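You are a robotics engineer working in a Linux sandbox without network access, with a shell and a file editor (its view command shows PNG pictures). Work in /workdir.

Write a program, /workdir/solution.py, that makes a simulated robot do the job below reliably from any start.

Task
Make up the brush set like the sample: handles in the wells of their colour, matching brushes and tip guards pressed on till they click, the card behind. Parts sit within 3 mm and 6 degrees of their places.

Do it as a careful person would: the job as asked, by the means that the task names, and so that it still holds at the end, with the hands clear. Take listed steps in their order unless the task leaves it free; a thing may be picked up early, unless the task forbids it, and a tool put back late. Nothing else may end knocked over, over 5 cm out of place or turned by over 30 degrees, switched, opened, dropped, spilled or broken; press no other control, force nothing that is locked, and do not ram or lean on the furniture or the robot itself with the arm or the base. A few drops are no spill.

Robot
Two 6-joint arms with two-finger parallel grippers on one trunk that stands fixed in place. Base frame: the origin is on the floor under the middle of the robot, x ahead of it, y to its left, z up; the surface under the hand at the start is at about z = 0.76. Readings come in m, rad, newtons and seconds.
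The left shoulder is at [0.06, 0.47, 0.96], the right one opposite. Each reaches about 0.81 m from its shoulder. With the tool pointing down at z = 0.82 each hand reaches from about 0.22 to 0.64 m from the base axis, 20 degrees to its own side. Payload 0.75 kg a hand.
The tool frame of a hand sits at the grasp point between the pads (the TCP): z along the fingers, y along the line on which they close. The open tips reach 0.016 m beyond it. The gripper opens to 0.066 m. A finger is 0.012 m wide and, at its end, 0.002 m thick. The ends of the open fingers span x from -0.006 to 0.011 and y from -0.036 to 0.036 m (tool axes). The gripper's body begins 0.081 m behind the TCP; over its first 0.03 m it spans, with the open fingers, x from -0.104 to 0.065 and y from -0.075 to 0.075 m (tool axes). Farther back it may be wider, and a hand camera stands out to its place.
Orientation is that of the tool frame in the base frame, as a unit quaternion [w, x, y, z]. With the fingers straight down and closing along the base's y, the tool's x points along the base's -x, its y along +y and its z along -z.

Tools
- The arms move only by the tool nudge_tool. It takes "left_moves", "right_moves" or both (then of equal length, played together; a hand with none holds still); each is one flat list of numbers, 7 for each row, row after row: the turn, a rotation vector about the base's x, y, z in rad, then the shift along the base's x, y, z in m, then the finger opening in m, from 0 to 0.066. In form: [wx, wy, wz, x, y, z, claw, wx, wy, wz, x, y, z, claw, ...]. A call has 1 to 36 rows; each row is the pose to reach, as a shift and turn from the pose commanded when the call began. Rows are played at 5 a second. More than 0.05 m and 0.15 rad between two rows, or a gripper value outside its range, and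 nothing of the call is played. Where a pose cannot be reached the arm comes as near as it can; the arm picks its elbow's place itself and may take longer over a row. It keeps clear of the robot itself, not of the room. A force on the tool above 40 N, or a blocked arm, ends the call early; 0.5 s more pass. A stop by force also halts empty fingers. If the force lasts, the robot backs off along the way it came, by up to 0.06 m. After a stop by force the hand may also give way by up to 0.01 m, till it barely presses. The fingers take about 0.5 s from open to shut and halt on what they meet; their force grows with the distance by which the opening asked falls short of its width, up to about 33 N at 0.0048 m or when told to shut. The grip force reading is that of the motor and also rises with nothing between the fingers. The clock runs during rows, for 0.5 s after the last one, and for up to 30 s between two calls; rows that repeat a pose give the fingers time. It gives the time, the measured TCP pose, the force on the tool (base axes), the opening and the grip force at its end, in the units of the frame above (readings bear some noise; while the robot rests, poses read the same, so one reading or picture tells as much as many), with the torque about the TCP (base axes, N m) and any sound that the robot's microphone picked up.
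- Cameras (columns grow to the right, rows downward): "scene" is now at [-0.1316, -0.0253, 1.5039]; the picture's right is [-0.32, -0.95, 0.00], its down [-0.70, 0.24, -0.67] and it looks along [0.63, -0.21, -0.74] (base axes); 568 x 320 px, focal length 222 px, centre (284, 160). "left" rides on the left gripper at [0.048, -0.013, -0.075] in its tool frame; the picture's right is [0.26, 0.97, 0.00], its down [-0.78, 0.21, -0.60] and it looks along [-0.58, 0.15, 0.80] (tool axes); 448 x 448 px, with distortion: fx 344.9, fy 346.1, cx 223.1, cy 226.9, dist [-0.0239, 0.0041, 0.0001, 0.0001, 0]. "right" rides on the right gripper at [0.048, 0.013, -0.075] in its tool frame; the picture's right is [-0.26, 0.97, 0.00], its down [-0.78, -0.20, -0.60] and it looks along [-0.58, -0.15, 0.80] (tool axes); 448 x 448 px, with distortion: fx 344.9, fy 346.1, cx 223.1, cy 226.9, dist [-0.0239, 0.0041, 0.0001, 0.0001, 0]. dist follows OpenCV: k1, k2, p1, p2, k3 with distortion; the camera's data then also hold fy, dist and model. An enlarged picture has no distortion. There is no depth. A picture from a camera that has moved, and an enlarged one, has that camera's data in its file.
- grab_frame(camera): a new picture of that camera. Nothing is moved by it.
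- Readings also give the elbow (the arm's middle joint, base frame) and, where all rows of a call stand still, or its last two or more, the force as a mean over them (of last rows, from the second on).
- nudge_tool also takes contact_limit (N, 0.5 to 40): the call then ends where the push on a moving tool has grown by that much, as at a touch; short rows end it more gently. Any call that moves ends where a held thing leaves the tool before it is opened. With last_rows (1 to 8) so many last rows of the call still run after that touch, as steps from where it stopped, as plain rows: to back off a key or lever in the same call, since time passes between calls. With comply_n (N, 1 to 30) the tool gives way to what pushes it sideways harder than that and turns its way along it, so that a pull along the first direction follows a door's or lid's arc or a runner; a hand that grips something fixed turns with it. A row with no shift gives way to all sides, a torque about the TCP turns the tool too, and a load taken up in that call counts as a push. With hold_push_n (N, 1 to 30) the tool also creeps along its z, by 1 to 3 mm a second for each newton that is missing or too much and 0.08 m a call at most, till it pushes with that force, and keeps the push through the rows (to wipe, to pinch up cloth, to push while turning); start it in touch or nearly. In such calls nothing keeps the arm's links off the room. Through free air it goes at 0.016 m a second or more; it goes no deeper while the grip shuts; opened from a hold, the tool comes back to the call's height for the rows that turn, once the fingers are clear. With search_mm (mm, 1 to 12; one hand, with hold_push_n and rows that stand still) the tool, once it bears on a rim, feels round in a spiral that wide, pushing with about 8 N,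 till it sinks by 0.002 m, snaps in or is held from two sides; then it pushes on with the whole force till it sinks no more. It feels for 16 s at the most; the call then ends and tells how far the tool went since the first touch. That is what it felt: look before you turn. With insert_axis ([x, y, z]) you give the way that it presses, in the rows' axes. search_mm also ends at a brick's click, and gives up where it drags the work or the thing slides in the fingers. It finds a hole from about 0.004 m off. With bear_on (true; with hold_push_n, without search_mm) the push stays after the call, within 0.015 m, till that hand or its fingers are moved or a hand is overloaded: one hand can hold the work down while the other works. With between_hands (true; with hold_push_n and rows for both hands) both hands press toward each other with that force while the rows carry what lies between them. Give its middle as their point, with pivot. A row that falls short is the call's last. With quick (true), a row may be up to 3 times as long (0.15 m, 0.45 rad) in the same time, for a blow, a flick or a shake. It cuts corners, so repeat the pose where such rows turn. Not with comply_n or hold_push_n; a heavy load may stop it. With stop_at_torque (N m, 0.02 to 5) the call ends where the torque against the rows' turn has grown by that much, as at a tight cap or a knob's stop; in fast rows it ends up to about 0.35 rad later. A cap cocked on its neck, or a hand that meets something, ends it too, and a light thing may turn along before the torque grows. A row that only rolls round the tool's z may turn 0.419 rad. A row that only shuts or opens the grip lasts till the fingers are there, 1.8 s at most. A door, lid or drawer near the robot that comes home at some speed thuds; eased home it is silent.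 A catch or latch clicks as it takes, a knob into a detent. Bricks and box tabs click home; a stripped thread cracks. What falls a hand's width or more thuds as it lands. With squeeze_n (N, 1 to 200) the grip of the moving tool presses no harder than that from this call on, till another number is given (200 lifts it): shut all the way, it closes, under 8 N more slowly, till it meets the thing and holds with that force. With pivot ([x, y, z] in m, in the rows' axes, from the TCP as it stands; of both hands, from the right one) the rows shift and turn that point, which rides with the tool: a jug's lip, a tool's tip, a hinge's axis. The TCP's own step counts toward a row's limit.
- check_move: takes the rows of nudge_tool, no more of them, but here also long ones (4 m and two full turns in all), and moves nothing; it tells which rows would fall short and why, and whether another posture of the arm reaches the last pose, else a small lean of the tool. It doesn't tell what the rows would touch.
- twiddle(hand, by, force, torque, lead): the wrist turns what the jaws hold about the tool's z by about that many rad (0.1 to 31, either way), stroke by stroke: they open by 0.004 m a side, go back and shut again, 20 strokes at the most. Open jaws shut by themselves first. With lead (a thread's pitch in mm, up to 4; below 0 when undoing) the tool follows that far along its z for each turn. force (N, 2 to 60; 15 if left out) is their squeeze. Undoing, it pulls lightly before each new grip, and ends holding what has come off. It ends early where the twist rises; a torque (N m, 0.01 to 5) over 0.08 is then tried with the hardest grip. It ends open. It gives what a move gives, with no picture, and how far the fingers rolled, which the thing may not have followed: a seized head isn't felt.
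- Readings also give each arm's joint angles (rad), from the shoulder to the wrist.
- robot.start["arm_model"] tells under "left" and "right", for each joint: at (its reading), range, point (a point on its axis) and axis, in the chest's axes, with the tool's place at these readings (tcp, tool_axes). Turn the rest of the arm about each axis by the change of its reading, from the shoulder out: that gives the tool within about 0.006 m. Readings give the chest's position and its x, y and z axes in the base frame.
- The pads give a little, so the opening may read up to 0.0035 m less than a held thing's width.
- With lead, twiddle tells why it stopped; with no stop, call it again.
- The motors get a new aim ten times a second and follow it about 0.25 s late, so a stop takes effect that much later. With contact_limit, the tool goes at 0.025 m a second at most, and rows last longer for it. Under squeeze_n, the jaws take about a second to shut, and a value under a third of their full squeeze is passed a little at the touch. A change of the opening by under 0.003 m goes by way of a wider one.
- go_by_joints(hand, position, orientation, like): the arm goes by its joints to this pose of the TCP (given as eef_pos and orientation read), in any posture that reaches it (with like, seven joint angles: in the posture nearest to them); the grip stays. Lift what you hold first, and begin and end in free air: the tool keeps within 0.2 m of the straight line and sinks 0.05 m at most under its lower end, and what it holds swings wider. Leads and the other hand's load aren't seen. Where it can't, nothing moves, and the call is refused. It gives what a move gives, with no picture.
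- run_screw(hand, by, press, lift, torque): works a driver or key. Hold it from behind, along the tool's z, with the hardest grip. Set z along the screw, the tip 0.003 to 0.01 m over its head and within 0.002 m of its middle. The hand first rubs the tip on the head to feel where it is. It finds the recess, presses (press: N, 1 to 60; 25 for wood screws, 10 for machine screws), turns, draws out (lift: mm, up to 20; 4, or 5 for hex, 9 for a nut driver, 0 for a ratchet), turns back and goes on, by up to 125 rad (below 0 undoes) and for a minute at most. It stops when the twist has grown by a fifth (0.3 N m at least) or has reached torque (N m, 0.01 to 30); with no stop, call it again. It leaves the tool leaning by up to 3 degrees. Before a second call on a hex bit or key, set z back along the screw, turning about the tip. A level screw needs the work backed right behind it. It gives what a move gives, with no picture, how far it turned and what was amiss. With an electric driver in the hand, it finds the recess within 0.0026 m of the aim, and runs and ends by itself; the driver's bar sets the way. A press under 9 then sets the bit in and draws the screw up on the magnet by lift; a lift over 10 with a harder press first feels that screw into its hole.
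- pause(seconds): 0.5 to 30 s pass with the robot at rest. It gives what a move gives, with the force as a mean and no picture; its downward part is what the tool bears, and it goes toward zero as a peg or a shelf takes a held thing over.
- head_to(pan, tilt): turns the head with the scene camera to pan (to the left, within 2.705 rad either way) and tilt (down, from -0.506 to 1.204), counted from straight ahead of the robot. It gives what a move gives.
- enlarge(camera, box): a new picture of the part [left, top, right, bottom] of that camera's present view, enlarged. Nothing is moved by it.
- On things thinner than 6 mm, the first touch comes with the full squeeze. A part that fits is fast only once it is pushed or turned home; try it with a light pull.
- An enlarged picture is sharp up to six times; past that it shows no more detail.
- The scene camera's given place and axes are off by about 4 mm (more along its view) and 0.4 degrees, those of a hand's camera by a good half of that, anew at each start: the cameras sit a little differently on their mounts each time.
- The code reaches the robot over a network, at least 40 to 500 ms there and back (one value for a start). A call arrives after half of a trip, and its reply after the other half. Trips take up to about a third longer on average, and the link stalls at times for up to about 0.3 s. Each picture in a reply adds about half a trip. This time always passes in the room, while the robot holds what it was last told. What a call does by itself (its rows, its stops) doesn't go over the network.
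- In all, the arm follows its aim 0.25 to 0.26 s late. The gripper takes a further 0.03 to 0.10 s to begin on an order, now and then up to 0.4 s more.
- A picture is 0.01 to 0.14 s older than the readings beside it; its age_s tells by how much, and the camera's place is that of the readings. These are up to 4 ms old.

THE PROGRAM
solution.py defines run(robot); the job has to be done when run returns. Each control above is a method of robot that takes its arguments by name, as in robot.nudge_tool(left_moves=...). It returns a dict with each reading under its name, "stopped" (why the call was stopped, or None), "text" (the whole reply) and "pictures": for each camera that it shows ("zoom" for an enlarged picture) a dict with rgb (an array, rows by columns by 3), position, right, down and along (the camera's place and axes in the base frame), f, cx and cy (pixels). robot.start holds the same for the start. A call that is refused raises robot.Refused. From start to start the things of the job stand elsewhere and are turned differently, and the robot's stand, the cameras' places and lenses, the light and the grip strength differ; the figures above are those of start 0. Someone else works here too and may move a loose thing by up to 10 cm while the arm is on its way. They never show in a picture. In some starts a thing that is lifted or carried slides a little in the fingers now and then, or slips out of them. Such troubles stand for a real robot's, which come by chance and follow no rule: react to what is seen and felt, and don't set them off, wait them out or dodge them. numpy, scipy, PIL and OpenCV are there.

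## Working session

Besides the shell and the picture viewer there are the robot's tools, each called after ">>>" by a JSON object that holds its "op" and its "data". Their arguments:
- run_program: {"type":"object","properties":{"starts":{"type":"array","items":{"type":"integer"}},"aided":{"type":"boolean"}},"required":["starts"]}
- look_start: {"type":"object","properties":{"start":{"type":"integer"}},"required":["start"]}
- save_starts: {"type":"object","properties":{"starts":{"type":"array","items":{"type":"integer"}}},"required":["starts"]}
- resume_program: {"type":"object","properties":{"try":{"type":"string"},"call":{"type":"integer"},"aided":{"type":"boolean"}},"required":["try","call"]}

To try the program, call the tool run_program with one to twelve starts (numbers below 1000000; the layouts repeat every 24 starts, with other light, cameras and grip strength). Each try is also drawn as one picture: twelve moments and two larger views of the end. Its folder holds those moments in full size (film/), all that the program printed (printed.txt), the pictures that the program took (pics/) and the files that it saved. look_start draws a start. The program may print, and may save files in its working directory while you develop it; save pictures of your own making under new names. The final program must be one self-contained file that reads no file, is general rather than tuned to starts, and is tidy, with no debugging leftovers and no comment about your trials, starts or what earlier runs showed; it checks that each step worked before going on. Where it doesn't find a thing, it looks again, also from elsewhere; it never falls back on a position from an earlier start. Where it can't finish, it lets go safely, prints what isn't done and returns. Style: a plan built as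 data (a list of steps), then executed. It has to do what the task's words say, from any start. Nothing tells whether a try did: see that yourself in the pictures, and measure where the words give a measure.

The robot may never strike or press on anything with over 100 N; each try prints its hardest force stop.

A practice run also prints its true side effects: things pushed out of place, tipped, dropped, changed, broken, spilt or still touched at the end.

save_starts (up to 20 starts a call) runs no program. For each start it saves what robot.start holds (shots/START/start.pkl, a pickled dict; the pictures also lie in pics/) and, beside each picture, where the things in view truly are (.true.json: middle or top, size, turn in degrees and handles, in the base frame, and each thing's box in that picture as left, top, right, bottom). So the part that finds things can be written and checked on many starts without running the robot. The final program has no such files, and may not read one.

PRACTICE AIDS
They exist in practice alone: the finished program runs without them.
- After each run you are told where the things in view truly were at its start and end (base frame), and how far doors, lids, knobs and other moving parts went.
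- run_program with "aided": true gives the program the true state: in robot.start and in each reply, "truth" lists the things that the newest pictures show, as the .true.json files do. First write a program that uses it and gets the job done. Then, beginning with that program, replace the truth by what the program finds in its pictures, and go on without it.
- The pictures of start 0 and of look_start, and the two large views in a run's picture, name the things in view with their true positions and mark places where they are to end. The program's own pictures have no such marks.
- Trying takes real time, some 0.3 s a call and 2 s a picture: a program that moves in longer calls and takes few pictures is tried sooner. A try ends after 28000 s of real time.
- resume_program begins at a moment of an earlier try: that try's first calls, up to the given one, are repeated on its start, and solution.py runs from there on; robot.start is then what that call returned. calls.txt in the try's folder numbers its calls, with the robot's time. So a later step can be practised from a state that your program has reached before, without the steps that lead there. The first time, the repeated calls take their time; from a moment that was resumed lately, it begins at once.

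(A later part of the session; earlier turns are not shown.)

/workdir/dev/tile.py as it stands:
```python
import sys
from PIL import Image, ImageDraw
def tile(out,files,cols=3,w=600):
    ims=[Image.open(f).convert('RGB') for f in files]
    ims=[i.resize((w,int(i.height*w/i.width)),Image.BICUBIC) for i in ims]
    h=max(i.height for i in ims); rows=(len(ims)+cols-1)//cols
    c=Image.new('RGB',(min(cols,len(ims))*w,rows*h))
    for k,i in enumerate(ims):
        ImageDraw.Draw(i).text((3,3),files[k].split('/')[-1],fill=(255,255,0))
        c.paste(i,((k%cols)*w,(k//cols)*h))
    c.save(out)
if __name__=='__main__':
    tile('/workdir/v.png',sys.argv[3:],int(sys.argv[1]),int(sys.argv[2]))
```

```bash
cd /workdir && grep "card" runs/032_start181/log.txt | cut -c1-170; grep -h "card seen" runs/032_*/log.txt | awk 'NR%2==0' | cut -c1-150; ls runs/032_start181/fits | tail -5
```

```text
 768.8 #409 plan card 2.373 [-0.4,0.9,1.4,1.0,1.8,-2.4]
 782.6 #411 card [0.4795,-0.4245,0.7639] grasp [80.3,0.0,73.9] 78
 820.0 #425 card seen [-3.4,-0.6,-0.1,0.6,0.7,1.0] off seat [-5.1,17.8,45.6,-0.0,0.7,1.8]
 822.7 #426   card (0, 20, 22, 0) [ 1.7 19.6 21.5] e [-0.6,-1.2,-0.5] w1.8 F [5.1,1.5,-5.1] off [18.6,-2.7,21.2]
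 825.6 #427   card (5, 6, 10, 5) [-4.2  5.4  8.4] e [-0.7,-0.6,-1.6] w1.8 F [2.3,1.2,1.3] off [5.0,3.5,15.7]
 834.9 #432   card (5, 6, 2, 5) [-4.8  5.7  2.1] e [-0.1,0.4,0.1] w1.8 F [-4.4,-1.4,2.2] off [6.1,4.2,8.9]
 836.4 #433   card (5, -4.5, 1.5, 5) [-5.1 -1.4  2.3] e [2.3,-0.1,0.8] w1.8 F [5.1,0.2,-5.8] off [-1.1,4.8,9.8]
 837.8 #434   card (5, -3, -3.5, 5) [-4.9 -1.9 -2.7] e [0.8,-0.2,0.8] w1.8 F [-3.3,-1.2,3.4] off [-1.4,4.6,4.8]
 839.1 #435   card (5, -1, -7, 5) [-5.2 -1.3 -6.5] e [-0.2,0.1,0.5] w1.8 F [-4.5,0.5,3.1] off [-1.0,4.9,1.0]
 840.6 #436   card (-3.5, 0, -7, 5) [ 1. -1. -7.] e [-1.3,2.5,-0.1] w1.8 F [0.2,3.3,-0.1] off [-1.8,-1.2,0.4]
 842.3 #437   card (-2, 0, -14, 2.5) [  1.1  -1.2 -14.7] e [-0.8,0.9,-0.7] w1.8 F [-2.3,-0.9,-4.7] off [-1.2,-1.0,-10.9]
 844.1 #438   card (-1.5, 0, -21.0, 0) [  0.3  -0.9 -20.5] e [-0.3,0.9,0.5] w1.8 F [-2.2,-1.6,-4.0] off [-0.5,-0.2,-20.1]
 844.1 #439 card seen [-0.2,-0.0,-0.5,0.1,0.2,0.1] off seat [0.1,-0.8,0.4,-0.4,0.5,-0.0]
 845.6 #440   card (-1.5, 0, -21.0, 0) [  0.3  -0.8 -21.6] e [-0.2,0.4,-0.6] w1.8 F [-2.3,-1.9,-4.7] off [-0.4,-0.2,-21.9]
 849.3 #444 card corners [-0.7,-0.9]
 979.8 #417 card seen [0.1,0.1,-0.0,-0.0,-0.1,0.0] off seat [0.4,1.1,-0.4,-0.2,-0.1,-0.2]
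 869.9 #436 card seen [0.4,-0.0,0.2,0.0,-0.2,-0.0] off seat [0.0,1.1,-0.2,0.1,-0.1,0.1]
 728.7 #402 card seen [-0.4,-0.2,1.3,0.3,0.4,0.0] off seat [1.2,0.4,0.2,0.2,0.2,-0.4]
 870.9 #423 card seen [-0.2,-0.2,0.1,0.2,0.1,0.1] off seat [-0.1,1.7,0.4,0.3,-0.0,-0.2]
 860.1 #449 card seen [1.7,0.0,2.7,-0.0,-1.1,0.0] off seat [0.3,1.3,3.0,0.0,-1.0,0.3]
 716.2 #391 card seen [-1.4,-0.2,1.1,0.3,1.2,0.1] off seat [-1.1,0.7,2.9,-0.2,1.3,-0.4]
 731.3 #386 card seen [0.0,0.1,-0.3,-0.0,-0.0,-0.0] off seat [1.2,0.7,-0.8,0.1,-0.2,-0.4]
 803.9 #435 card seen [0.2,0.0,0.1,-0.0,-0.1,-0.0] off seat [-0.6,0.3,-0.3,0.0,0.1,0.2]
 795.3 #420 card seen [0.1,-0.1,-1.2,0.0,-0.1,-0.0] off seat [1.6,1.1,-1.1,0.4,0.1,-0.1]
 837.8 #399 card seen [-0.0,-0.1,0.2,0.2,0.0,0.0] off seat [0.5,0.6,3.8,-0.1,0.4,-0.1]
 844.1 #439 card seen [-0.2,-0.0,-0.5,0.1,0.2,0.1] off seat [0.1,-0.8,0.4,-0.4,0.5,-0.0]
 902.1 #478 card seen [0.4,-0.1,0.3,0.1,-0.3,0.0] off seat [0.5,0.3,-0.4,0.6,-0.1,0.3]
144_439.jpg
145_444.jpg
146_450.jpg
147_450.jpg
148_450.jpg
```

```bash
cd /workdir && python3 dev/tile.py 2 640 runs/032_start181/fits/144_439.jpg runs/032_start181/fits/145_444.jpg runs/032_start185/fits/$(ls runs/032_start185/fits | tail -4 | head -1) runs/032_start181/fits/147_450.jpg
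```

```text
(no output)
```

View /workdir/v.png

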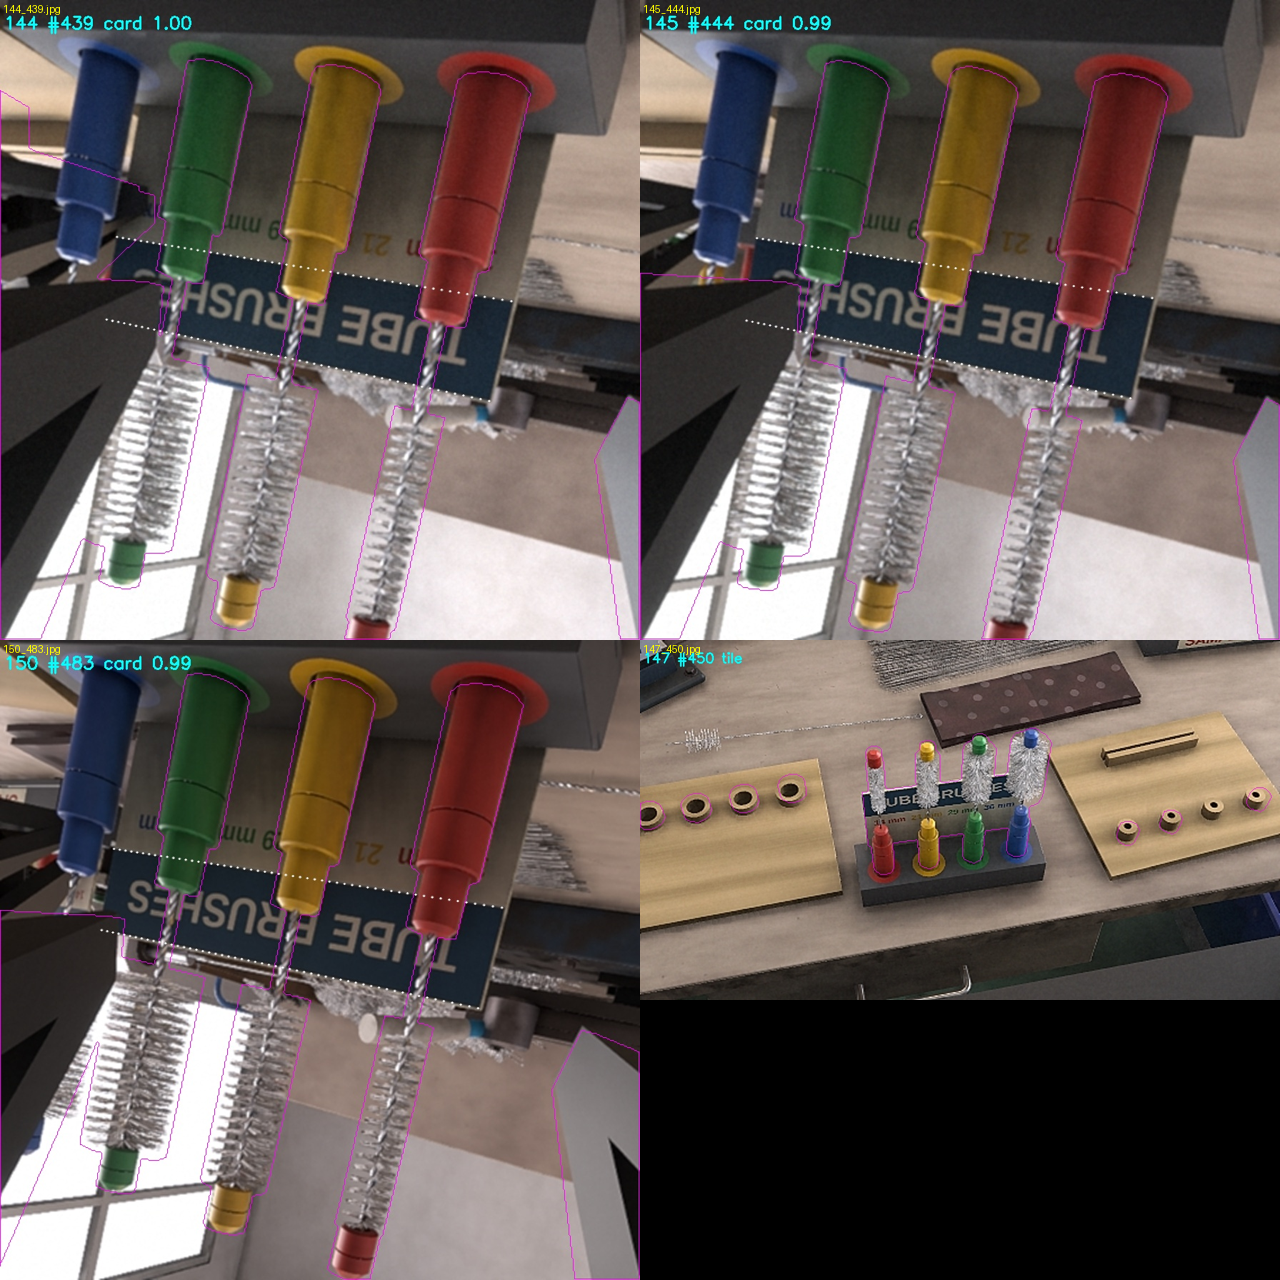

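```bash
cd /workdir && cat src/a_geometry.py; sed -n 40,200p src/d_stand.py; cat src/f_room.py
```

```text
import copy
from collections import namedtuple
from contextlib import suppress
from itertools import product

import numpy as np
import cv2
from scipy.optimize import least_squares
from scipy.spatial.transform import Rotation

MM = 0.001
DEG = np.pi / 180
UP = np.array([0.0, 0.0, 1.0])
UNITS = np.repeat([MM, DEG], 3)


class Setback(Exception):
    """A step did not work out and may be tried again."""


class Stopped(Setback):
    """An arm did not get to the end of its move."""


# ---------------------------------------------------------------- geometry

def norm(v):
    return float(np.linalg.norm(v))


def unit(v):
    return np.asarray(v, float) / max(norm(v), 1e-12)


def turn(vector):
    return cv2.Rodrigues(np.asarray(vector, float))[0]


def turn_of(matrix):
    return Rotation.from_matrix(matrix).as_rotvec()


def turn_between(a, b):
    """The shortest rotation vector that takes direction a to direction b."""
    axis = np.cross(a, b)
    return unit(axis) * np.arctan2(norm(axis), np.dot(a, b))


def about(axis, angle):
    """Rotation matrices about a coordinate axis, for an angle or an array of them."""
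    angle = np.asarray(angle, float)
    i, j = (axis + 1) % 3, (axis + 2) % 3
    out = np.zeros(angle.shape + (3, 3))
    out[..., axis, axis] = 1
    out[..., i, i] = out[..., j, j] = np.cos(angle)
    out[..., j, i] = np.sin(angle)
    out[..., i, j] = -np.sin(angle)
    return out


def frame(rotation, place=(0, 0, 0)):
    out = np.eye(4)
    out[:3, :3], out[:3, 3] = rotation, place
    return out


def level(x, y, z, yaw=0.0):
    return frame(about(2, yaw), (x, y, z))


def yaw_of(pose):
    return float(np.arctan2(pose[1, 0], pose[0, 0]))


def inverse(pose):
    return frame(pose[:3, :3].T, -pose[:3, :3].T @ pose[:3, 3])


def carry(pose, points):
    return np.asarray(points, float) @ pose[:3, :3].T + pose[:3, 3]


def shifted(pose, by):
    return frame(pose[:3, :3], pose[:3, 3] + by)


def twisted(pose, twist):
    """The pose shifted by twist[:3] and turned about its own origin by twist[3:]."""
    return frame(turn(twist[3:]) @ pose[:3, :3], pose[:3, 3] + twist[:3])


def twist_to(pose, goal):
    return np.r_[goal[:3, 3] - pose[:3, 3], turn_of(goal[:3, :3] @ pose[:3, :3].T)]


def tool_axes(heading, tilt):
    """Fingers down, then swung by tilt to point toward heading; they close level."""
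    return about(2, heading) @ about(1, -tilt) @ np.diag([-1.0, 1.0, -1.0])
    rings = [(colour, centre) for colour in COLOURS for centre in ring_centres(pic, colour)]
    best = []
    for i, (first, a) in enumerate(rings):
        for second, b in rings[i + 1:]:
            gap = WELLS[second][0] - WELLS[first][0]
            if gap > 0 and 0.8 < norm(b - a) / gap < 1.25:
                row = [(colour, c) for colour, c in rings
                       if norm(a + (b - a) * (WELLS[colour][0] - WELLS[first][0]) / gap - c) < 0.008]
                best = max(best, row, key=len)
    if len(best) < 2:
        return None
    local, seen = np.array([WELLS[colour] for colour, _ in best]), np.array([c for _, c in best])
    along = seen[-1] - seen[0]
    pose = level(0, 0, 0, np.arctan2(along[1], along[0]))
    pose[:3, 3] = (seen - carry(pose, local)).mean(0)
    pixels, loose = pic.project(seen), np.repeat([0.03, 4 * DEG], 3)
    pose = twisted(pose, least_squares(
        lambda x: np.r_[(pic.project(carry(twisted(pose, x), local)) - pixels).ravel(), x / loose],
        np.zeros(6), x_scale=loose).x)
    pose, information, share = fit_edges(pic, pose, np.diag(loose ** 2), ring_borders())
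    return (pose, information) if share > 0.4 else None


def find_fingertips(arm, pic):
    """Where the middle between the open fingertips lies in the frame of the hand's camera, or None."""
    paths = []
    for side in (1, -1):
        corners = ((FINGERTIP + (0, FULL_OPEN / 2, 0)) * (1, side, 1))[::side]
        paths += [np.linspace(a + 0.08 * (b - a), b - 0.08 * (b - a), 12)
                  for a, b in zip(corners, corners[1:]) if norm(b - a) > 5 * MM]
    outline = [(None, np.vstack([path[:-1] for path in paths]), np.vstack([path[1:] for path in paths]))]
    pic, spread = copy.copy(pic), spread_of(2.5 * MM, 0.05 * DEG)
    pic.pose, pic.covered = arm.given_mount, np.zeros_like(pic.covered)
    ray = unit(BETWEEN_TIPS - pic.pose[:3, 3])
    poses = [snap_to_edges(pic, [level(*ray * depth * MM)], spread, lambda *_: outline)
             for depth in range(-12, 13, 2)]
    pose, _, share = max((fit_edges(pic, pose, spread, lambda *_: outline, 1.5 * MM) for pose in poses),
                         key=lambda fit: fit[2])
    return carry(inverse(pic.pose) @ pose, BETWEEN_TIPS) if share > 0.65 else None


def calibrate(arms, sightings, tips):
    """Joint offsets, camera mount errors and the stand's pose from sightings of the stand.

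    A sighting is (camera, joint readings, the camera's given pose, the stand's pose in the
    camera's frame, the whitening matrix of that pose's twist); tips lists for each hand
    where its camera has seen the fingertips.
    Returns the errors by camera, the stand's pose and the worst misfit.
    """
    hand_spread = np.r_[np.array([2, 1, 1, 3, 3, 4]) * DEG, [2.5 * MM] * 3, [0.25 * DEG] * 3]
    spread = np.r_[hand_spread, hand_spread, 4 * MM, 4 * MM, 8 * MM, [0.4 * DEG] * 3]
    first = sightings[0][2] @ sightings[0][3]

    def stand_of(x):
        return level(first[0, 3] + x[30], first[1, 3] + x[31], STAND_TOP, yaw_of(first) + x[32])

    def errors_of(x):
        return {"left": x[:12], "right": x[12:24], "scene": x[24:30]}

    def misfits(x):
        out = []
        for camera, joints, given, seen, whiten in sightings:
            own = errors_of(x)[camera]
            eye = given @ twisted(np.eye(4), own[-6:])
            if camera != "scene":
                eye = arms[camera].correction(joints, own[:6]) @ eye
            out.append(whiten @ twist_to(seen, inverse(eye) @ stand_of(x)))
        return np.array(out)

    def tip_misfits(x):
        return [(carry(arms[side].given_mount @ twisted(np.eye(4), errors_of(x)[side][6:]), np.median(seen, 0))
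                 - BETWEEN_TIPS) / (0.35 * MM) for side, seen in tips.items() if seen]

    x = least_squares(lambda x: np.r_[misfits(x).ravel(), np.ravel(tip_misfits(x)), x[:30] / spread],
                      np.zeros(33), x_scale=0.01, method="lm").x
    return errors_of(x), stand_of(x), float(np.linalg.norm(misfits(x), axis=1).max())


def sighting(camera, joints, pic, pose, information):
    to_camera = np.kron(np.eye(2), pic.pose[:3, :3].T)
    spread = np.linalg.inv(information + np.eye(6)) + spread_of(0.4 * MM, 0.15 * DEG)
    whiten = np.linalg.cholesky(np.linalg.inv(to_camera @ spread @ to_camera.T)).T
    return camera, joints, pic.given, inverse(pic.pose) @ pose, whiten


# ---------------------------------------------------------------- keeping clear

def hand_spheres(opening):
    """Spheres (x, y, z, radius) that fill the hand and the wrist, in the tool frame."""
    out = []
    for z in np.linspace(14.5, -72, 13):
        radius = min(1 + (16 - z) / 6, 12)
        half = min(5.5 + (16 - z) * 0.355, 29.5 if z > -60 else 20) - radius
        out += [(PAD_MIDDLE / MM + across * half, side * (opening / MM / 2 + radius), z, radius)
                for across in (-1, 0, 1) for side in (-1, 1)]
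    out += [(x, y, -91, 13) for x in (-9, 9) for y in range(-65, 66, 13)]
    out += [(54, y, -87, 14) for y in (-12, 12)] + [(32, 0, -90, 12), (-45, 0, -128, 18)]
    out += [(x, y, z, 20) for x, z in ((-92, -114), (-73, -124)) for y in (-8, 8)]
    out += [(-12, 0, -120, 30), (0, 0, -160, 36), (0, 0, -200, 38)]
    return np.array(out) * MM


def finger_bodies(tool, width):
    """Corners of what a hand's camera sees of the two fingers."""
    corners = np.array([(x, width / MM / 2 + y, z) for z, xs, ys in
                        ((16, (-3, 8), (0, 2)), (-52, (-28, 31), (3, 24))) for x in xs for y in ys]) * MM
    return [carry(tool, corners * (1, side, 1)) for side in (-1, 1)]


def hand_bodies(tool):
    """Corners of the parts of a hand behind its fingers."""
    boxes = (((-20, 20), (-78, 78), (-104, -78)), ((-112, -30), (-28, 28), (-146, -94)),
             ((20, 68), (-26, 26), (-102, -73)), ((-40, 36), (-38, 38), (-240, -100)))
    return [carry(tool, np.array([(x, y, z) for x in xs for y in ys for z in zs]) * MM) for xs, ys, zs in boxes]


def box(pose, low, high):
    low, high = np.array(low, float), np.array(high, float)
    return pose @ level(*(low + high) / 2), (high - low) / 2, 0.0


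def rod(start, end, radius):
    axes = turn(turn_between(UP, end - start))
    return frame(axes, (start + end) / 2), (0, 0, norm(end - start) / 2), radius


def gaps(solids, centres, radii):
    """For each set of spheres, the least distance to solids (pose, half sizes, rounding)."""
    least = np.full(len(centres), 1.0)
    for pose, half, rounding in solids:
        beyond = np.abs((centres - pose[:3, 3]) @ pose[:3, :3]) - half
        level_gap = np.hypot(np.maximum(beyond[..., 0], 0), np.maximum(beyond[..., 1], 0)) - rounding
        gap = np.hypot(np.maximum(level_gap, 0), np.maximum(beyond[..., 2], 0))
        inside = np.minimum(np.maximum(beyond[..., 2], beyond[..., :2].max(-1) - rounding), 0)
        least = np.minimum(least, (gap + inside - radii).min(-1))
    return least


def clearance(arm, postures, solids, opening, load=None):
    """The gap between the solids and an arm, with the spheres that it carries, in each posture."""
    elbow, wrist, tool = arm.chain(np.atleast_2d(postures))
    spheres = hand_spheres(opening) if load is None else np.vstack([hand_spheres(opening), load])
    centres = spheres[:, :3] @ tool[:, :3, :3].transpose(0, 2, 1) + tool[:, None, :3, 3]
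    forearm = wrist[:, None] + (elbow - wrist)[:, None] * np.linspace(0.15, 0.9, 6)[:, None]
    return gaps(solids, np.concatenate([centres, forearm], 1), np.r_[spheres[:, 3], [0.036] * 6])


def strain(arm, q):
    """How awkward a posture is: stretched, folded, near a joint's end or with a straight wrist."""
    reach = arm.chain(q)[1] - arm.shoulder
    read = q - arm.offsets
    to_end = np.minimum(read - arm.limits[:, 0], arm.limits[:, 1] - read).min()
    return (max(0, (norm(reach) - 0.55) / 0.03) ** 2 + max(0, (0.17 - norm(reach[:2])) / 0.04) ** 2
            + max(0, (0.6 - abs(q[4])) / 0.25) ** 2 + max(0, (0.25 - to_end) / 0.15) ** 2
            + 0.1 * q[3] ** 2 + 0.05 * q[5] ** 2)


def stances(arm, tools, solids, opening, back, rise):
    """Rates tool poses at which to take or leave a thing.

    The hand has to get there from back along its fingers and from straight above. Returns
    (cost, index of the pose, posture) for those that will do, the best first.
    """
    found = []
    for index, tool in enumerate(tools):
        for q in arm.postures(tool):
            way = [q] + [arm.posture_near(shifted(tool, by * share), q)
                         for by in (-tool[:3, 2] * back, UP * rise) for share in (0.5, 1)]
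            if all(p is not None and np.abs(p - q).max() < 1.0 and abs(p[4]) > 0.25 for p in way):
                found.append((index, way))
    if not found:
        return []
    ways = np.vstack([way for _, way in found])
    flat = [pose[2, 3] + half[2] < STAND_TOP + MM and pose[2, 2] > 0.9 for pose, half, _ in solids]
    below, beside = (clearance(arm, ways, [s for s, f in zip(solids, flat) if f == wanted], opening)
                     .reshape(-1, 5).min(1) for wanted in (True, False))
    out = [(max(strain(arm, q) for q in way) + max(0, (0.022 - gap) / 0.008) ** 2, index, way[0])
           for (index, way), low, gap in zip(found, below, beside) if low > 0 and gap > 3 * MM]
    return sorted(out, key=lambda stance: stance[0])


def route(arm, start, goal, solids, opening, load, margin):
    """Postures that lead from start to goal clear of the solids, if possible by twice the margin."""
    ends = arm.forward(np.array([start, goal]))[:, :3, 3]
    at_ends = clearance(arm, [start, goal], solids, opening, load) - 1.5 * MM
    berths = {}

    def berth(a, b):
        """The least gap on the way between two postures, but for what the two ends make unavoidable."""
        key = frozenset((a.tobytes(), b.tobytes()))
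        if key not in berths:
            way, least = np.linspace(a, b, int(np.abs(b - a).max() / 0.025) + 2), 1.0
            away = np.linalg.norm(arm.forward(way)[:, None, :3, 3] - ends, axis=-1)
            unavoidable = (at_ends + 0.2 * np.maximum(away - 0.01, 0)).min(1)
            for k in (2, 0, 4, 1, 3):
                if k < len(way) and least >= margin:
                    gap = clearance(arm, way[k::5], solids, opening, load)
                    least = gap[gap < unavoidable[k::5]].min(initial=least)
            berths[key] = least
        return berths[key]

    def clear(*way, by=margin):
        return all(berth(a, b) >= by for a, b in zip(way, way[1:]))

    def escapes(q):
        tool, out = arm.forward(q), [[q]]
        inward = unit((arm.shoulder - tool[:3, 3]) * [1, 1, 0])
        for way in (UP, unit(UP - tool[:3, 2]), unit(2 * UP + inward), unit(2 * UP - inward)):
            chain = [q]
            for length in (0.03, 0.06, 0.1, 0.15, 0.21, 0.28):
                following = arm.posture_near(shifted(tool, way * length), chain[-1])
                if following is None:
                    break
                chain = chain + [following]
                out.append(chain)
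        return out

    def length(way):
        return (np.abs(np.diff(way, axis=0)) * [3, 3, 3, 1, 1, 1]).max(1).sum()

    outs, ins = ([way for way in escapes(q) if clear(*way)] for q in (start, goal))
    ways = [out + into[::-1] for out in outs for into in ins]
    high = np.array([(start[0] + goal[0]) / 2, -0.3, 1.6, 0, 0.9, 0])
    ways += [out + [high] + into[::-1] for out in outs[::2] for into in ins[::2]]
    ways.sort(key=length)
    for by, choice in ((2 * margin, ways[:200]), (margin, ways)):
        for way in choice:
            if clear(*way, by=by):
                return way[1:]
    dice = np.random.default_rng(0)
    for grown, other in [(outs, ins), (ins, outs)] * 150:
        way = grown[dice.integers(len(grown))]
        q = way[-1] + (high - way[-1]) * dice.uniform(0, 0.3) + dice.normal(0, (0.15, 0.12, 0.12, 0.4, 0.4, 0.4))
        if arm.allows(q) and strain(arm, np.r_[q[:4], 1, 0]) < 4 and clear(way[-1], q):
            grown.append(way + [q])
            for rest in sorted(other, key=lambda rest: length([q, rest[-1]]))[:2]:
                if clear(q, rest[-1]):
                    whole = grown[-1] + rest[::-1]
                    return (whole if grown is outs else whole[::-1])[1:]
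    return None
```

```bash
cd /workdir && cat src/g_cell.py; cat src/h_find.py
```

```text
# ---------------------------------------------------------------- seeing and moving

PARK = np.array([-0.55, -0.55, 1.85, 0.0, 1.55, 0.0])
SIGHT_LINE = unit([-0.37, 0.0, 0.93])      # in the tool frame, a way that the camera sees freely

# Looks at the stand for calibration: choices of heading and of tilt, and the distance.
VIEWS = (((0, 15, -15), (5, 15, 25), 0.3), ((-45, -35, -25, -15), (25, 15, 35), 0.28),
         ((50, 35, 20, 10), (25, 15, 35), 0.28), ((10, -10, 25), (45, 35), 0.27),
         ((0, 20, -20), (30, 40), 0.35), ((30, -30), (30, 45), 0.35))
VIEWS_NEEDED = 4


def cost_of(option):
    return option[0]


def reach(arm, pose, near):
    q = arm.posture_near(pose, near)
    if q is None:
        raise Setback(f"out of the {arm.side} arm's reach")
    return q


def near_finger(arm, eye):
    return min(finger_bodies(arm.pose, arm.width), key=lambda body: norm(body.mean(0) - eye))


def upright_spread(across, height, lean):
    return np.diag(np.array([across, across, height, lean, lean, lean]) ** 2)


def axis_onto(tool, held, goal):
    """The tool pose that puts a held round thing on a goal pose, turning it no more than needed."""
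    axes = turn(turn_between((tool @ held)[:3, 2], goal[:3, 2])) @ tool[:3, :3]
    return frame(axes, goal[:3, 3] - axes @ held[:3, 3])


Seen = namedtuple("Seen", "pose spread share")


class Cell:
    """What is known of the work place, and the means to look and to move in it."""

    def __init__(self, robot):
        self.link = Link(robot)
        self.arms = {side: Arm(self.link, side) for side in ("right", "left")}
        self.parts = {(kind, colour): Part(kind, colour) for kind in OUTLINES for colour in COLOURS}
        self.card = self.parts["card", None] = Card()
        self.stand = None
        self.sockets = []
        self.clutter = None          # how far ahead the bench's other things begin
        self.calibrated = False
        self.at_work = None          # the part that is being worked on
        self.scene_error = np.zeros(6)
        self.scene_pose = None

    def note(self, *what):
        pass

    def state(self, arm, label):
        pass

    def drawn(self, pic, pose, borders, label):
        pass

    # -- pictures

    def eye(self, camera):
        """A camera's present view without its pixels, to tell where things would show."""
        pose = self.scene_pose if camera == "scene" else self.arms[camera].pose @ self.arms[camera].mount
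        return Picture(self.link.start["pictures"][camera], pose)

    def picture(self, camera, around=None, most=4.0):
        """A new picture, enlarged around the given points if there are any."""
        if around is None:
            data = self.link.call("grab_frame", camera=camera)["pictures"][camera]
        else:
            eye = self.eye(camera)
            pixels = np.clip(eye.project(around), 0, eye.size)
            size = eye.size * np.clip((np.ptp(pixels, axis=0) / eye.size).max(), 1 / most, 1)
            corner = np.clip((pixels.min(0) + pixels.max(0) - size) / 2, 0, eye.size - size)
            area = [int(v) for v in np.r_[corner, corner + size]]
            data = self.link.call("enlarge", camera=camera, box=area)["pictures"]["zoom"]
        if camera == "scene":
            self.scene_pose = given_pose(data) @ twisted(np.eye(4), self.scene_error)
            return Picture(data, self.scene_pose)
        arm = self.arms[camera]
        pic = Picture(data, arm.correction(arm.read_joints, arm.offsets) @ given_pose(data)
                      @ twisted(np.eye(4), arm.mount_error))
        return pic.behind(finger_bodies(arm.pose, arm.width))

    def pose_of(self, part):
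        return next((a.pose @ a.held[1] for a in self.arms.values() if a.held and a.held[0] is part),
                    part.pose)

    def screened(self, pic, target, seen=()):
        """The picture with the sockets and the parts, but for those to be seen, marked where they hide a point."""
        eye = pic.pose[:3, 3]
        bodies = [body for part in self.parts.values() if part not in seen and part.pose is not None
                  for body in part.in_front(self.pose_of(part), eye, target)]
        for pose, (_, _, height), radius in self.sockets:
            place = pose[:2, 3]
            if norm(place - target[:2]) > radius and norm(place - eye[:2]) < norm((target - eye)[:2]):
                bodies.append(carry(pose, np.vstack([circle(radius + MM, UP * z, 12) for z in (0, height + MM)])))
        return pic.behind(bodies)

    def fit(self, pic, part, pose, spread, above=0.0, hiding=()):
        """Fits a part to a picture; returns None if it does not show there."""
        own = [other for other in self.parts.values() if other.colour == part.colour
               and (other.fitted or other.kind == part.kind)]
        pic = self.screened(pic, carry(pose, UP * part.outlines[0][-1, 0]), own)
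        lined = line_up(pic, pose, spread, part.colour, part.hulls(pic, pose, above), hiding)
        pic = pic.behind([carry(lined @ inverse(pose), body) for body in hiding])
        fits = [fit_edges(pic, lined @ level(0, 0, slide * MM), spread, part.borders(above)) for slide in (0, 2, -2)]
        pose, information, share = max(fits, key=lambda fit: fit[2] + 0.12 * (fit is fits[0]))
        self.drawn(pic, pose, part.borders(above), f"{part.name} {share:.2f}")
        return Seen(pose, np.linalg.inv(np.linalg.inv(spread) + information), share) if share > 0.4 else None

    def sight(self, arm, part, doubt, pic=None):
        """Measures a part that is not in the hand; doubt adds to what is unsure about it."""
        pic = pic or self.picture(arm.side, part.surround(part.pose, 0.02), 2.5)
        found = self.fit(pic, part, part.pose, part.spread + doubt, part.sunk)
        if not found:
            raise Setback(f"the {part.name} is not where it was")
        self.note("sight", part.name, found.pose[:3, 3], twist_to(part.pose, found.pose) / UNITS, found.share)
        part.pose, part.spread = found.pose, found.spread
        return found.share

    def holder(self):
        return next((arm for arm in self.arms.values() if arm.held), None)

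    def check_grip(self, arm, part):
        if not arm.grips or arm.width > 2 * part.radius + 2.5 * MM:
            raise Setback(f"the {part.name} is not in the hand as it should be")

    def sight_held(self, arm, pic=None):
        """Measures how a part sits between the fingers; it is taken to have swung only if nothing else fits."""
        part, held = arm.held
        self.check_grip(arm, part)
        pose = arm.pose @ held
        pic = pic or self.picture(arm.side, part.surround(pose, 0.015), 2.5)
        pivot, best = arm.pose @ level(PAD_MIDDLE, 0, 0.008), None
        for slack, swings in ((1, [0]), (4, [0]), (4, [-12, 12]), (4, [-25, 25, -40, 40])):
            loose = np.array([0.5 * slack, 1, 0.5 * slack, 1, 2 * slack, 1]) * UNITS
            fits = []
            for swing in swings:
                swung = pivot @ frame(about(1, swing * DEG)) @ inverse(pivot) @ pose
                lever = np.eye(6)
                lever[:3, 3:] = -np.cross(np.eye(3), (swung - pivot)[:3, 3])
                lever = lever @ np.kron(np.eye(2), pivot[:3, :3])
                slide = np.r_[swung[:3, 2], 0, 0, 0] * 2 * slack * MM
                spread = lever @ np.diag(loose ** 2) @ lever.T + np.outer(slide, slide)
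                fits.append(self.fit(pic, part, swung, spread))
            best = max(filter(None, fits + [best]), key=lambda seen: seen.share + 0.15 * (seen is best), default=None)
            if best and best.share > (0.5 if slack > 1 and part.kind != "handle" else 0.6):
                break
        if not best:
            raise Setback(f"cannot see how the {part.name} sits in the hand")
        arm.held = part, inverse(arm.pose) @ best.pose
        self.note("held", part.name, twist_to(held, arm.held[1]) / UNITS, arm.width, best.share)

    def fit_stand(self, pic):
        """The stand's pose as a picture shows it."""
        rings = ring_borders([colour for colour in COLOURS if not self.parts["handle", colour].fitted])
        pic = self.screened(pic, self.stand[:3, 3] - UP * 0.1)
        pose, _, share = fit_edges(pic, self.stand, upright_spread(3 * MM, MM, 0.4 * DEG), rings, 5 * MM)
        self.drawn(pic, pose, rings, f"stand {share:.2f}")
        self.note("stand", twist_to(self.stand, pose) / UNITS, share)
        if share < 0.35:
            raise Setback("the stand is not where it was")
        return pose

    def fit_set(self, pic, pose):
        """The stand's pose, more roughly, by its rings and by the handles in them."""
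        filled = [colour for colour in COLOURS if self.parts["handle", colour].fitted]
        rings = ring_borders([colour for colour in COLOURS if colour not in filled])
        stems = [(self.stem(colour), level(*WELLS[colour] - UP * WELL_DEPTH)) for colour in filled]

        def borders(pic, pose):
            return rings(pic, pose) + [(colour, carry(seat, a), carry(seat, b)) for stem, seat in stems for
                                       colour, a, b in stem.borders(WELL_DEPTH + 6 * MM)(pic, pose @ seat)]

        found, _, share = fit_edges(pic, pose, upright_spread(3 * MM, 1.5 * MM, 0.7 * DEG), borders, 6 * MM)
        self.drawn(pic, found, borders, f"set {share:.2f}")
        self.note("set", twist_to(pose, found) / UNITS, share)
        if share < 0.25:
            raise Setback("the stand is not where it was")
        return found

    def stem(self, colour):
        """What shows in one colour of a handle and of the brush on it."""
        return Part("handle", colour, STEM[:1 + self.parts["brush", colour].fitted])

    def move_stand(self, pose):
        for part in self.parts.values():
            if part.fitted:
                part.pose = pose @ inverse(self.stand) @ part.pose
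        self.stand = pose

    # -- moving

    def other(self, arm):
        return next(a for a in self.arms.values() if a is not arm)

    def things(self, without=()):
        """The solids of the stand, the sockets and the parts that are not in a hand."""
        out = list(self.sockets)
        if self.stand is not None:
            out.append(box(self.stand, (-0.1, -0.022, -0.036), (0.1, 0.044, 0)))
        held = [arm.held[0] for arm in self.arms.values() if arm.held]
        for part in self.parts.values():
            if part.pose is not None and part not in held and part not in without:
                out += part.solids(part.pose)
        return out

    def solids(self, arm, without=(), floor=BOARD, other_at=None):
        """What an arm has to keep clear of, with the other arm as it is or in a given posture."""
        other = self.other(arm)
        elbow, wrist, tool = other.chain(other.joints if other_at is None else other_at)
        out = [box(np.eye(4), (-1, -2, 0), (2, 2, floor)),
               box(np.eye(4), (-0.4, -0.58, 0), (0.2, 0.58, 0.83)),
               (level(*arm.shoulder[:2], 0.9), (0, 0, 0.1), 0.08),
               rod(elbow, wrist, 0.06), rod(wrist, tool[:3, 3], 0.1)]
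        if self.clutter is not None:
            out.append(box(np.eye(4), (self.clutter, -2, 0), (2, 2, 1.0)))
        return out + self.things(without)

    def load(self, arm):
        """Spheres that fill what an arm holds, in its tool frame."""
        spheres = arm.held[0].spheres() if arm.held else np.zeros((0, 4))
        return np.c_[carry(arm.held[1], spheres[:, :3]), spheres[:, 3]] if arm.held else spheres

    def way_to(self, arm, goal, opening, margin):
        return route(arm, arm.target, goal, self.solids(arm), max(opening, arm.width), self.load(arm), margin)

    def travel(self, arm, goal, opening=None, margin=0.018):
        """Takes an arm to a posture by a way that is clear."""
        if not arm.synced:
            arm.jump(arm.joints)
        arm.trim, arm.push = np.zeros((2, 6))
        opening = arm.opening if opening is None else opening
        way = self.way_to(arm, goal, opening, margin)
        if way is None:
            raise Setback(f"no clear way for the {arm.side} arm")
        arm.opening = opening
        arm.follow(way, 0.7 if arm.held else 1.0)

    def park(self, arm):
        if norm(arm.target - PARK) > 0.2:
            self.travel(arm, PARK)

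    def viewpoints(self, arm, target, distance, headings, tilts, other_at=None):
        """Rated postures, the best first, in which the hand's camera sees a point from that far."""
        outward = np.arctan2(*(target - arm.shoulder)[1::-1])
        tools = []
        for heading in headings:
            for tilt in tilts:
                axes = tool_axes(outward + heading * DEG, tilt * DEG)
                tools.append(frame(axes, target - axes @ (SIGHT_LINE * distance + arm.mount[:3, 3])))
        solids = self.solids(arm, other_at=other_at)
        return [(cost, q) for cost, _, q in stances(arm, tools, solids, FULL_OPEN, 0.02, 0.02)]

    # -- calibration

    def calibrate_arms(self):
        """Looks at the stand from several sides, to learn where hands and cameras truly are."""
        pic = self.picture("scene", carry(self.stand, circle(0.11, (0, 0, 0), 8)), 6)
        found = find_empty_stand(pic)
        sightings = [sighting("scene", None, pic, *found)] if found else []
        tips = {side: [] for side in self.arms}
        for side, arm in self.arms.items():
            wanted = len(sightings) + VIEWS_NEEDED
            for headings, tilts, distance in VIEWS:
                views = self.viewpoints(arm, self.stand[:3, 3], distance + (side == "left") * 0.04,
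                                        np.multiply(headings, arm.sign), tilts)
                if views and len(sightings) < wanted:
                    self.travel(arm, views[0][1], FULL_OPEN, 0.035)
                    pic = self.picture(side)
                    found, tip = find_empty_stand(pic), find_fingertips(arm, pic)
                    if tip is not None:
                        tips[side].append(tip)
                    if found:
                        self.drawn(pic, found[0], ring_borders(), "stand")
                        sightings.append(sighting(side, arm.read_joints, pic, *found))
                        self.learn(sightings, tips)
            self.park(arm)
            self.note("tips", side, *[t / MM for t in tips[side]])
            if len(sightings) < wanted - 1:
                raise Setback(f"the {side} hand cannot see the stand")
        self.calibrated, self.sockets = True, []

    def learn(self, sightings, tips):
        errors, stand, misfit = calibrate(self.arms, sightings, tips)
        self.note("view", sightings[-1][0], misfit, errors["right"][:6] / DEG, errors["left"][:6] / DEG)
        if misfit > 7:
            raise Setback("the stand has moved between two looks")
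        self.stand, self.scene_error = stand, errors["scene"]
        for side, arm in self.arms.items():
            arm.target = arm.target + errors[side][:6] - arm.offsets
            arm.offsets, arm.mount_error = errors[side][:6], errors[side][6:]


# ---------------------------------------------------------------- finding things

BENCH_LOW, BENCH_HIGH = np.array([0.22, -0.7]), np.array([0.58, 0.4])      # where the hands can work
SOCKET = {"handle": (0.013, 0.015), "brush": (0.015, 0.01), "card": (0.014, None)}      # depth, outer radius


def on_bench(point, margin=0.0):
    return bool(np.all((point[:2] > BENCH_LOW - margin) & (point[:2] < BENCH_HIGH + margin)))


def upright(pose):
    return pose[2, 2] > 0.9


def grid(low, high, step, z):
    xs, ys = (np.arange(a, b, step) for a, b in zip(low, high))
    return np.stack(np.meshgrid(xs, ys, [z], indexing="ij"), -1)[:, :, 0]


def colour_share(pic, colour, points):
    """The share of some points, along the last axis but one, that show a colour."""
    pixels = pic.project(points)
    return (pic.at(pic.mask(colour), pixels) & np.all((pixels >= 0) & (pixels < pic.size), -1)).mean(-1)


def find_stand(pic, filled):
    """The pose at which rings, and handles in the filled wells, show best; with a score up to 4."""
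    step, votes = 3 * MM, {}
    shown = pic.at_height([(0, 0), pic.size * (0, 1), pic.size * (1, 0), pic.size], STAND_TOP)[:, :2]
    places = grid(np.maximum(shown.min(0), BENCH_LOW) - 0.075, np.minimum(shown.max(0), BENCH_HIGH - 0.02) + 0.075,
                  step, STAND_TOP)
    for colour in COLOURS:
        marks = circle(0.014, (0, 0, 0), 12)
        if colour in filled:
            marks = np.vstack([marks, np.linspace(UP * 0.005, UP * 0.05, 12)])
        vote = colour_share(pic, colour, places[:, :, None] + marks)
        vote -= colour_share(pic, colour, places[:, :, None] + circle(0.023, (0, 0, 0), 12))
        votes[colour] = cv2.GaussianBlur(vote, (0, 0), 0.7)
    edge, best = int(0.075 / step), (0.0, None)
    for yaw in np.arange(0, 360, 2) * DEG:
        total = sum(np.roll(votes[colour], -np.round(about(2, yaw) @ WELLS[colour] / step)[:2].astype(int), (0, 1))
                    for colour in COLOURS)[edge:-edge, edge:-edge]
        if total.max() > best[0]:
            best = total.max(), level(*places[edge:-edge, edge:-edge].reshape(-1, 3)[total.argmax()], yaw)
    return best


class Patch:
    """A patch of one colour in a picture."""

    def __init__(self, pic, outline):
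        self.pic, margin = pic, int(np.ptp(outline, axis=0).max())
        self.corner = np.maximum(outline.min(0) - margin, 0)
        far = outline.max(0) + margin
        self.free = pic.covered[self.corner[1]:far[1], self.corner[0]:far[0]] == 0
        self.shape = cv2.fillPoly(np.zeros(self.free.shape, np.uint8), [outline - self.corner], 1)
        self.middle = np.argwhere(self.shape).mean(0)[::-1] + self.corner

    def match(self, pose, silhouette):
        """Slides a pose, on the level, till its silhouette lies on the patch. Gives the overlap and the pose."""
        centre = np.vstack([points for points, _ in silhouette(pose)]).mean(0)
        aim = self.middle
        for _ in range(2):
            there = carry(pose, centre)
            pose = shifted(pose, self.pic.at_height(aim, there[2]) - there)
            drawn = np.zeros_like(self.shape)
            for _, pixels in silhouette(pose):
                cv2.fillConvexPoly(drawn, np.int32((pixels - self.corner) * 16), 1, shift=4)
            drawn *= self.free
            if not drawn.any():
                return 0.0, pose
            aim = aim + self.middle - np.argwhere(drawn).mean(0)[::-1] - self.corner
        return (drawn & self.shape).sum() / (drawn | self.shape).sum(), pose


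def patches(pic, mask, height, least, most):
    """The outlines of a mask's patches, so high over the bench, with an area between two sizes in square mm."""
    mask = cv2.morphologyEx(np.uint8(mask & (pic.covered == 0)), cv2.MORPH_CLOSE, np.ones((3, 3)))
    for contour in cv2.findContours(mask, cv2.RETR_EXTERNAL, cv2.CHAIN_APPROX_NONE)[0]:
        outline = contour[:, 0]
        place = pic.at_height(outline.mean(0), BOARD + height)
        if (least < cv2.contourArea(contour) / (pic.scale(place) * MM) ** 2 < most and on_bench(place, 0.03)
                and outline.min() > 0 and np.all(outline.max(0) < pic.size - 1)):
            yield outline


def bristly(pic, part, pose):
    """How much of the place where a brush has its bristles is grey and rough, from 0 to 1."""
    radius = 0.5 * BRISTLE_RADIUS[part.colour] * MM
    points = carry(pose, np.vstack([circle(radius, (0, 0, z), 6) for z in np.linspace(0.063, 0.124, 12)]))
    steps = np.stack(np.meshgrid(*[np.arange(-2, 3)] * 2), -1).reshape(-1, 2)
    rgb = pic.sample(pic.project(points)[:, None] + steps * max(1, MM * pic.scale(points[0])))
    light, mean = rgb.mean(-1), rgb.mean(1)
    rough = light.std(1) / (light.mean(1) + 10) > 0.035
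    return float((rough & (np.ptp(mean, axis=1) < 0.25 * mean.max(1))).mean())


def groove(pic, pose):
    """How dark the line is that a handle has near its top."""
    facing = np.arctan2(*carry(inverse(pose), pic.pose[:3, 3])[1::-1]) + np.linspace(-0.7, 0.7, 15)
    points = [[(0.01 * np.cos(a), 0.01 * np.sin(a), z) for a in facing] for z in np.linspace(0.056, 0.064, 41)]
    light = pic.sample(pic.project(carry(pose, points))).mean((1, 2))
    return float(1 - light.min() / np.median(light))


def lying(part, yaw):
    """A part that lies on the board with its top toward yaw; bristles prop a brush up."""
    pitch = (BRISTLE_RADIUS[part.colour] - 4) / 2 * DEG if part.kind == "brush" else 0.0
    return frame(about(2, yaw) @ about(1, np.pi / 2 - pitch), (0, 0, BOARD + part.radius - 0.015 * pitch))


def explain(patch, part):
    """The way that a part would best rest to show as a patch: (score, pose, what a socket hides)."""
    def rated(pose, sunk, bonus):
        overlap, pose = patch.match(pose, lambda at: part.hulls(patch.pic, at, sunk))
        if part.kind == "brush":
            overlap += min(bristly(patch.pic, part, pose), 0.8) - 0.7
        return overlap + bonus - (not on_bench(pose[:3, 3])), pose, sunk

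    depths = {"handle": (SOCKET["handle"][0], 0.0), "brush": (SOCKET["brush"][0],), "guard": (0.0,)}[part.kind]
    found = [rated(level(0, 0, BOARD), sunk, 0.06) for sunk in depths]
    best = 0.0
    for turns in (np.arange(0, 360, 15), (-5, 0, 5), (-2, 0, 2)):
        best, down = max(((yaw, rated(lying(part, yaw), 0.0, 0.0)) for yaw in best + np.array(turns) * DEG),
                         key=lambda tried: tried[1][0])
    return max(found + [down], key=lambda way: way[0])


def seen_spread(pic, part, pose):
    """How unsure a pose is that comes from a patch: it may rest on the table as well as on a board."""
    ray = unit(pose[:3, 3] - pic.pose[:3, 3])
    spread = spread_of(2 * MM, (0.7 if upright(pose) else 7) * DEG)
    spread[:3, :3] += np.outer(ray, ray) * (7 * MM) ** 2
    lever = np.eye(6)
    lever[:3, 3:] = np.cross(np.eye(3), pose[:3, 2] * part.drums[0][1] / 2)
    return lever @ spread @ lever.T


def looks_printed(pic, pose):
    """Whether a card's place shows light letters on a dark band, and a light sheet below that."""
    def light(low, high):
        points = [[(x, 0, z) for x in np.linspace(-0.07, 0.07, 60)] for z in np.linspace(low, high, 10)]
        return pic.sample(pic.project(carry(pose, points))).mean(-1)

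    band = light(0.088, 0.109)
    dark = np.percentile(band, 25)
    return 0.2 < (band > 1.6 * dark).mean() < 0.65 and np.median(light(0.055, 0.075)) > 1.7 * dark


def has_handles(pic, pose):
    """Whether handles stand in front of a card as they do in a finished set, such as the sample."""
    shifts = grid((-0.012,) * 2, (0.013,) * 2, 3 * MM, 0)[:, :, None]
    marks = np.linspace(UP * 0.04, UP * 0.07, 6) + (0, -SLOT_Y, 0) + shifts
    return sum(colour_share(pic, colour, carry(pose, marks + WELLS[colour])) for colour in COLOURS).max() > 3


def find_cards(pic, card):
    """The cards that stand on a board by themselves: how well the band of each fits, and its pose."""
    band, vivid = card.corners(card.BAND), pic.vivid(None)

    def silhouette(pose):
        pixels = pic.project(carry(pose, band)).astype(np.float32)
        return [(band, cv2.convexHull(pixels)[:, 0])]

    for outline in (outline for least in (1, 0.5, 0.1) for outline in patches(pic, vivid > least, 0.1, 800, 8000)):
        patch = Patch(pic, cv2.convexHull(outline)[:, 0])
        facing = np.arctan2(*pic.rays(patch.middle)[1::-1]) - np.pi / 2
        overlap, pose = max((patch.match(level(0, 0, BOARD, facing + yaw * DEG), silhouette)
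                             for yaw in range(-70, 71, 2)), key=lambda tried: tried[0])
        if overlap > 0.6 and on_bench(pose[:3, 3]) and looks_printed(pic, pose) and not has_handles(pic, pose):
            yield overlap, pose


def bare_spots(pic, low, high):
    """Places within an area round which a picture shows nothing but a plain surface."""
    places = grid(low - 0.022, high + 0.022, 2 * MM, BOARD)
    pixels = pic.project(places)
    view = cv2.GaussianBlur(np.log(pic.sample(pixels) + 12), (0, 0), 1.0)
    slope = np.sqrt(sum((cv2.Sobel(view, cv2.CV_32F, *order) / 8) ** 2 for order in ((1, 0), (0, 1))).sum(-1))
    light = view.mean(-1)
    odd = (slope > 0.05) | (light < np.percentile(light, 70) - 0.45) | ~pic.shows(pixels)
    room = cv2.distanceTransform(np.pad(np.uint8(~odd), 1), cv2.DIST_L2, 5)[1:-1, 1:-1] * 2 * MM
    return places[room > 0.02], room[room > 0.02]
```

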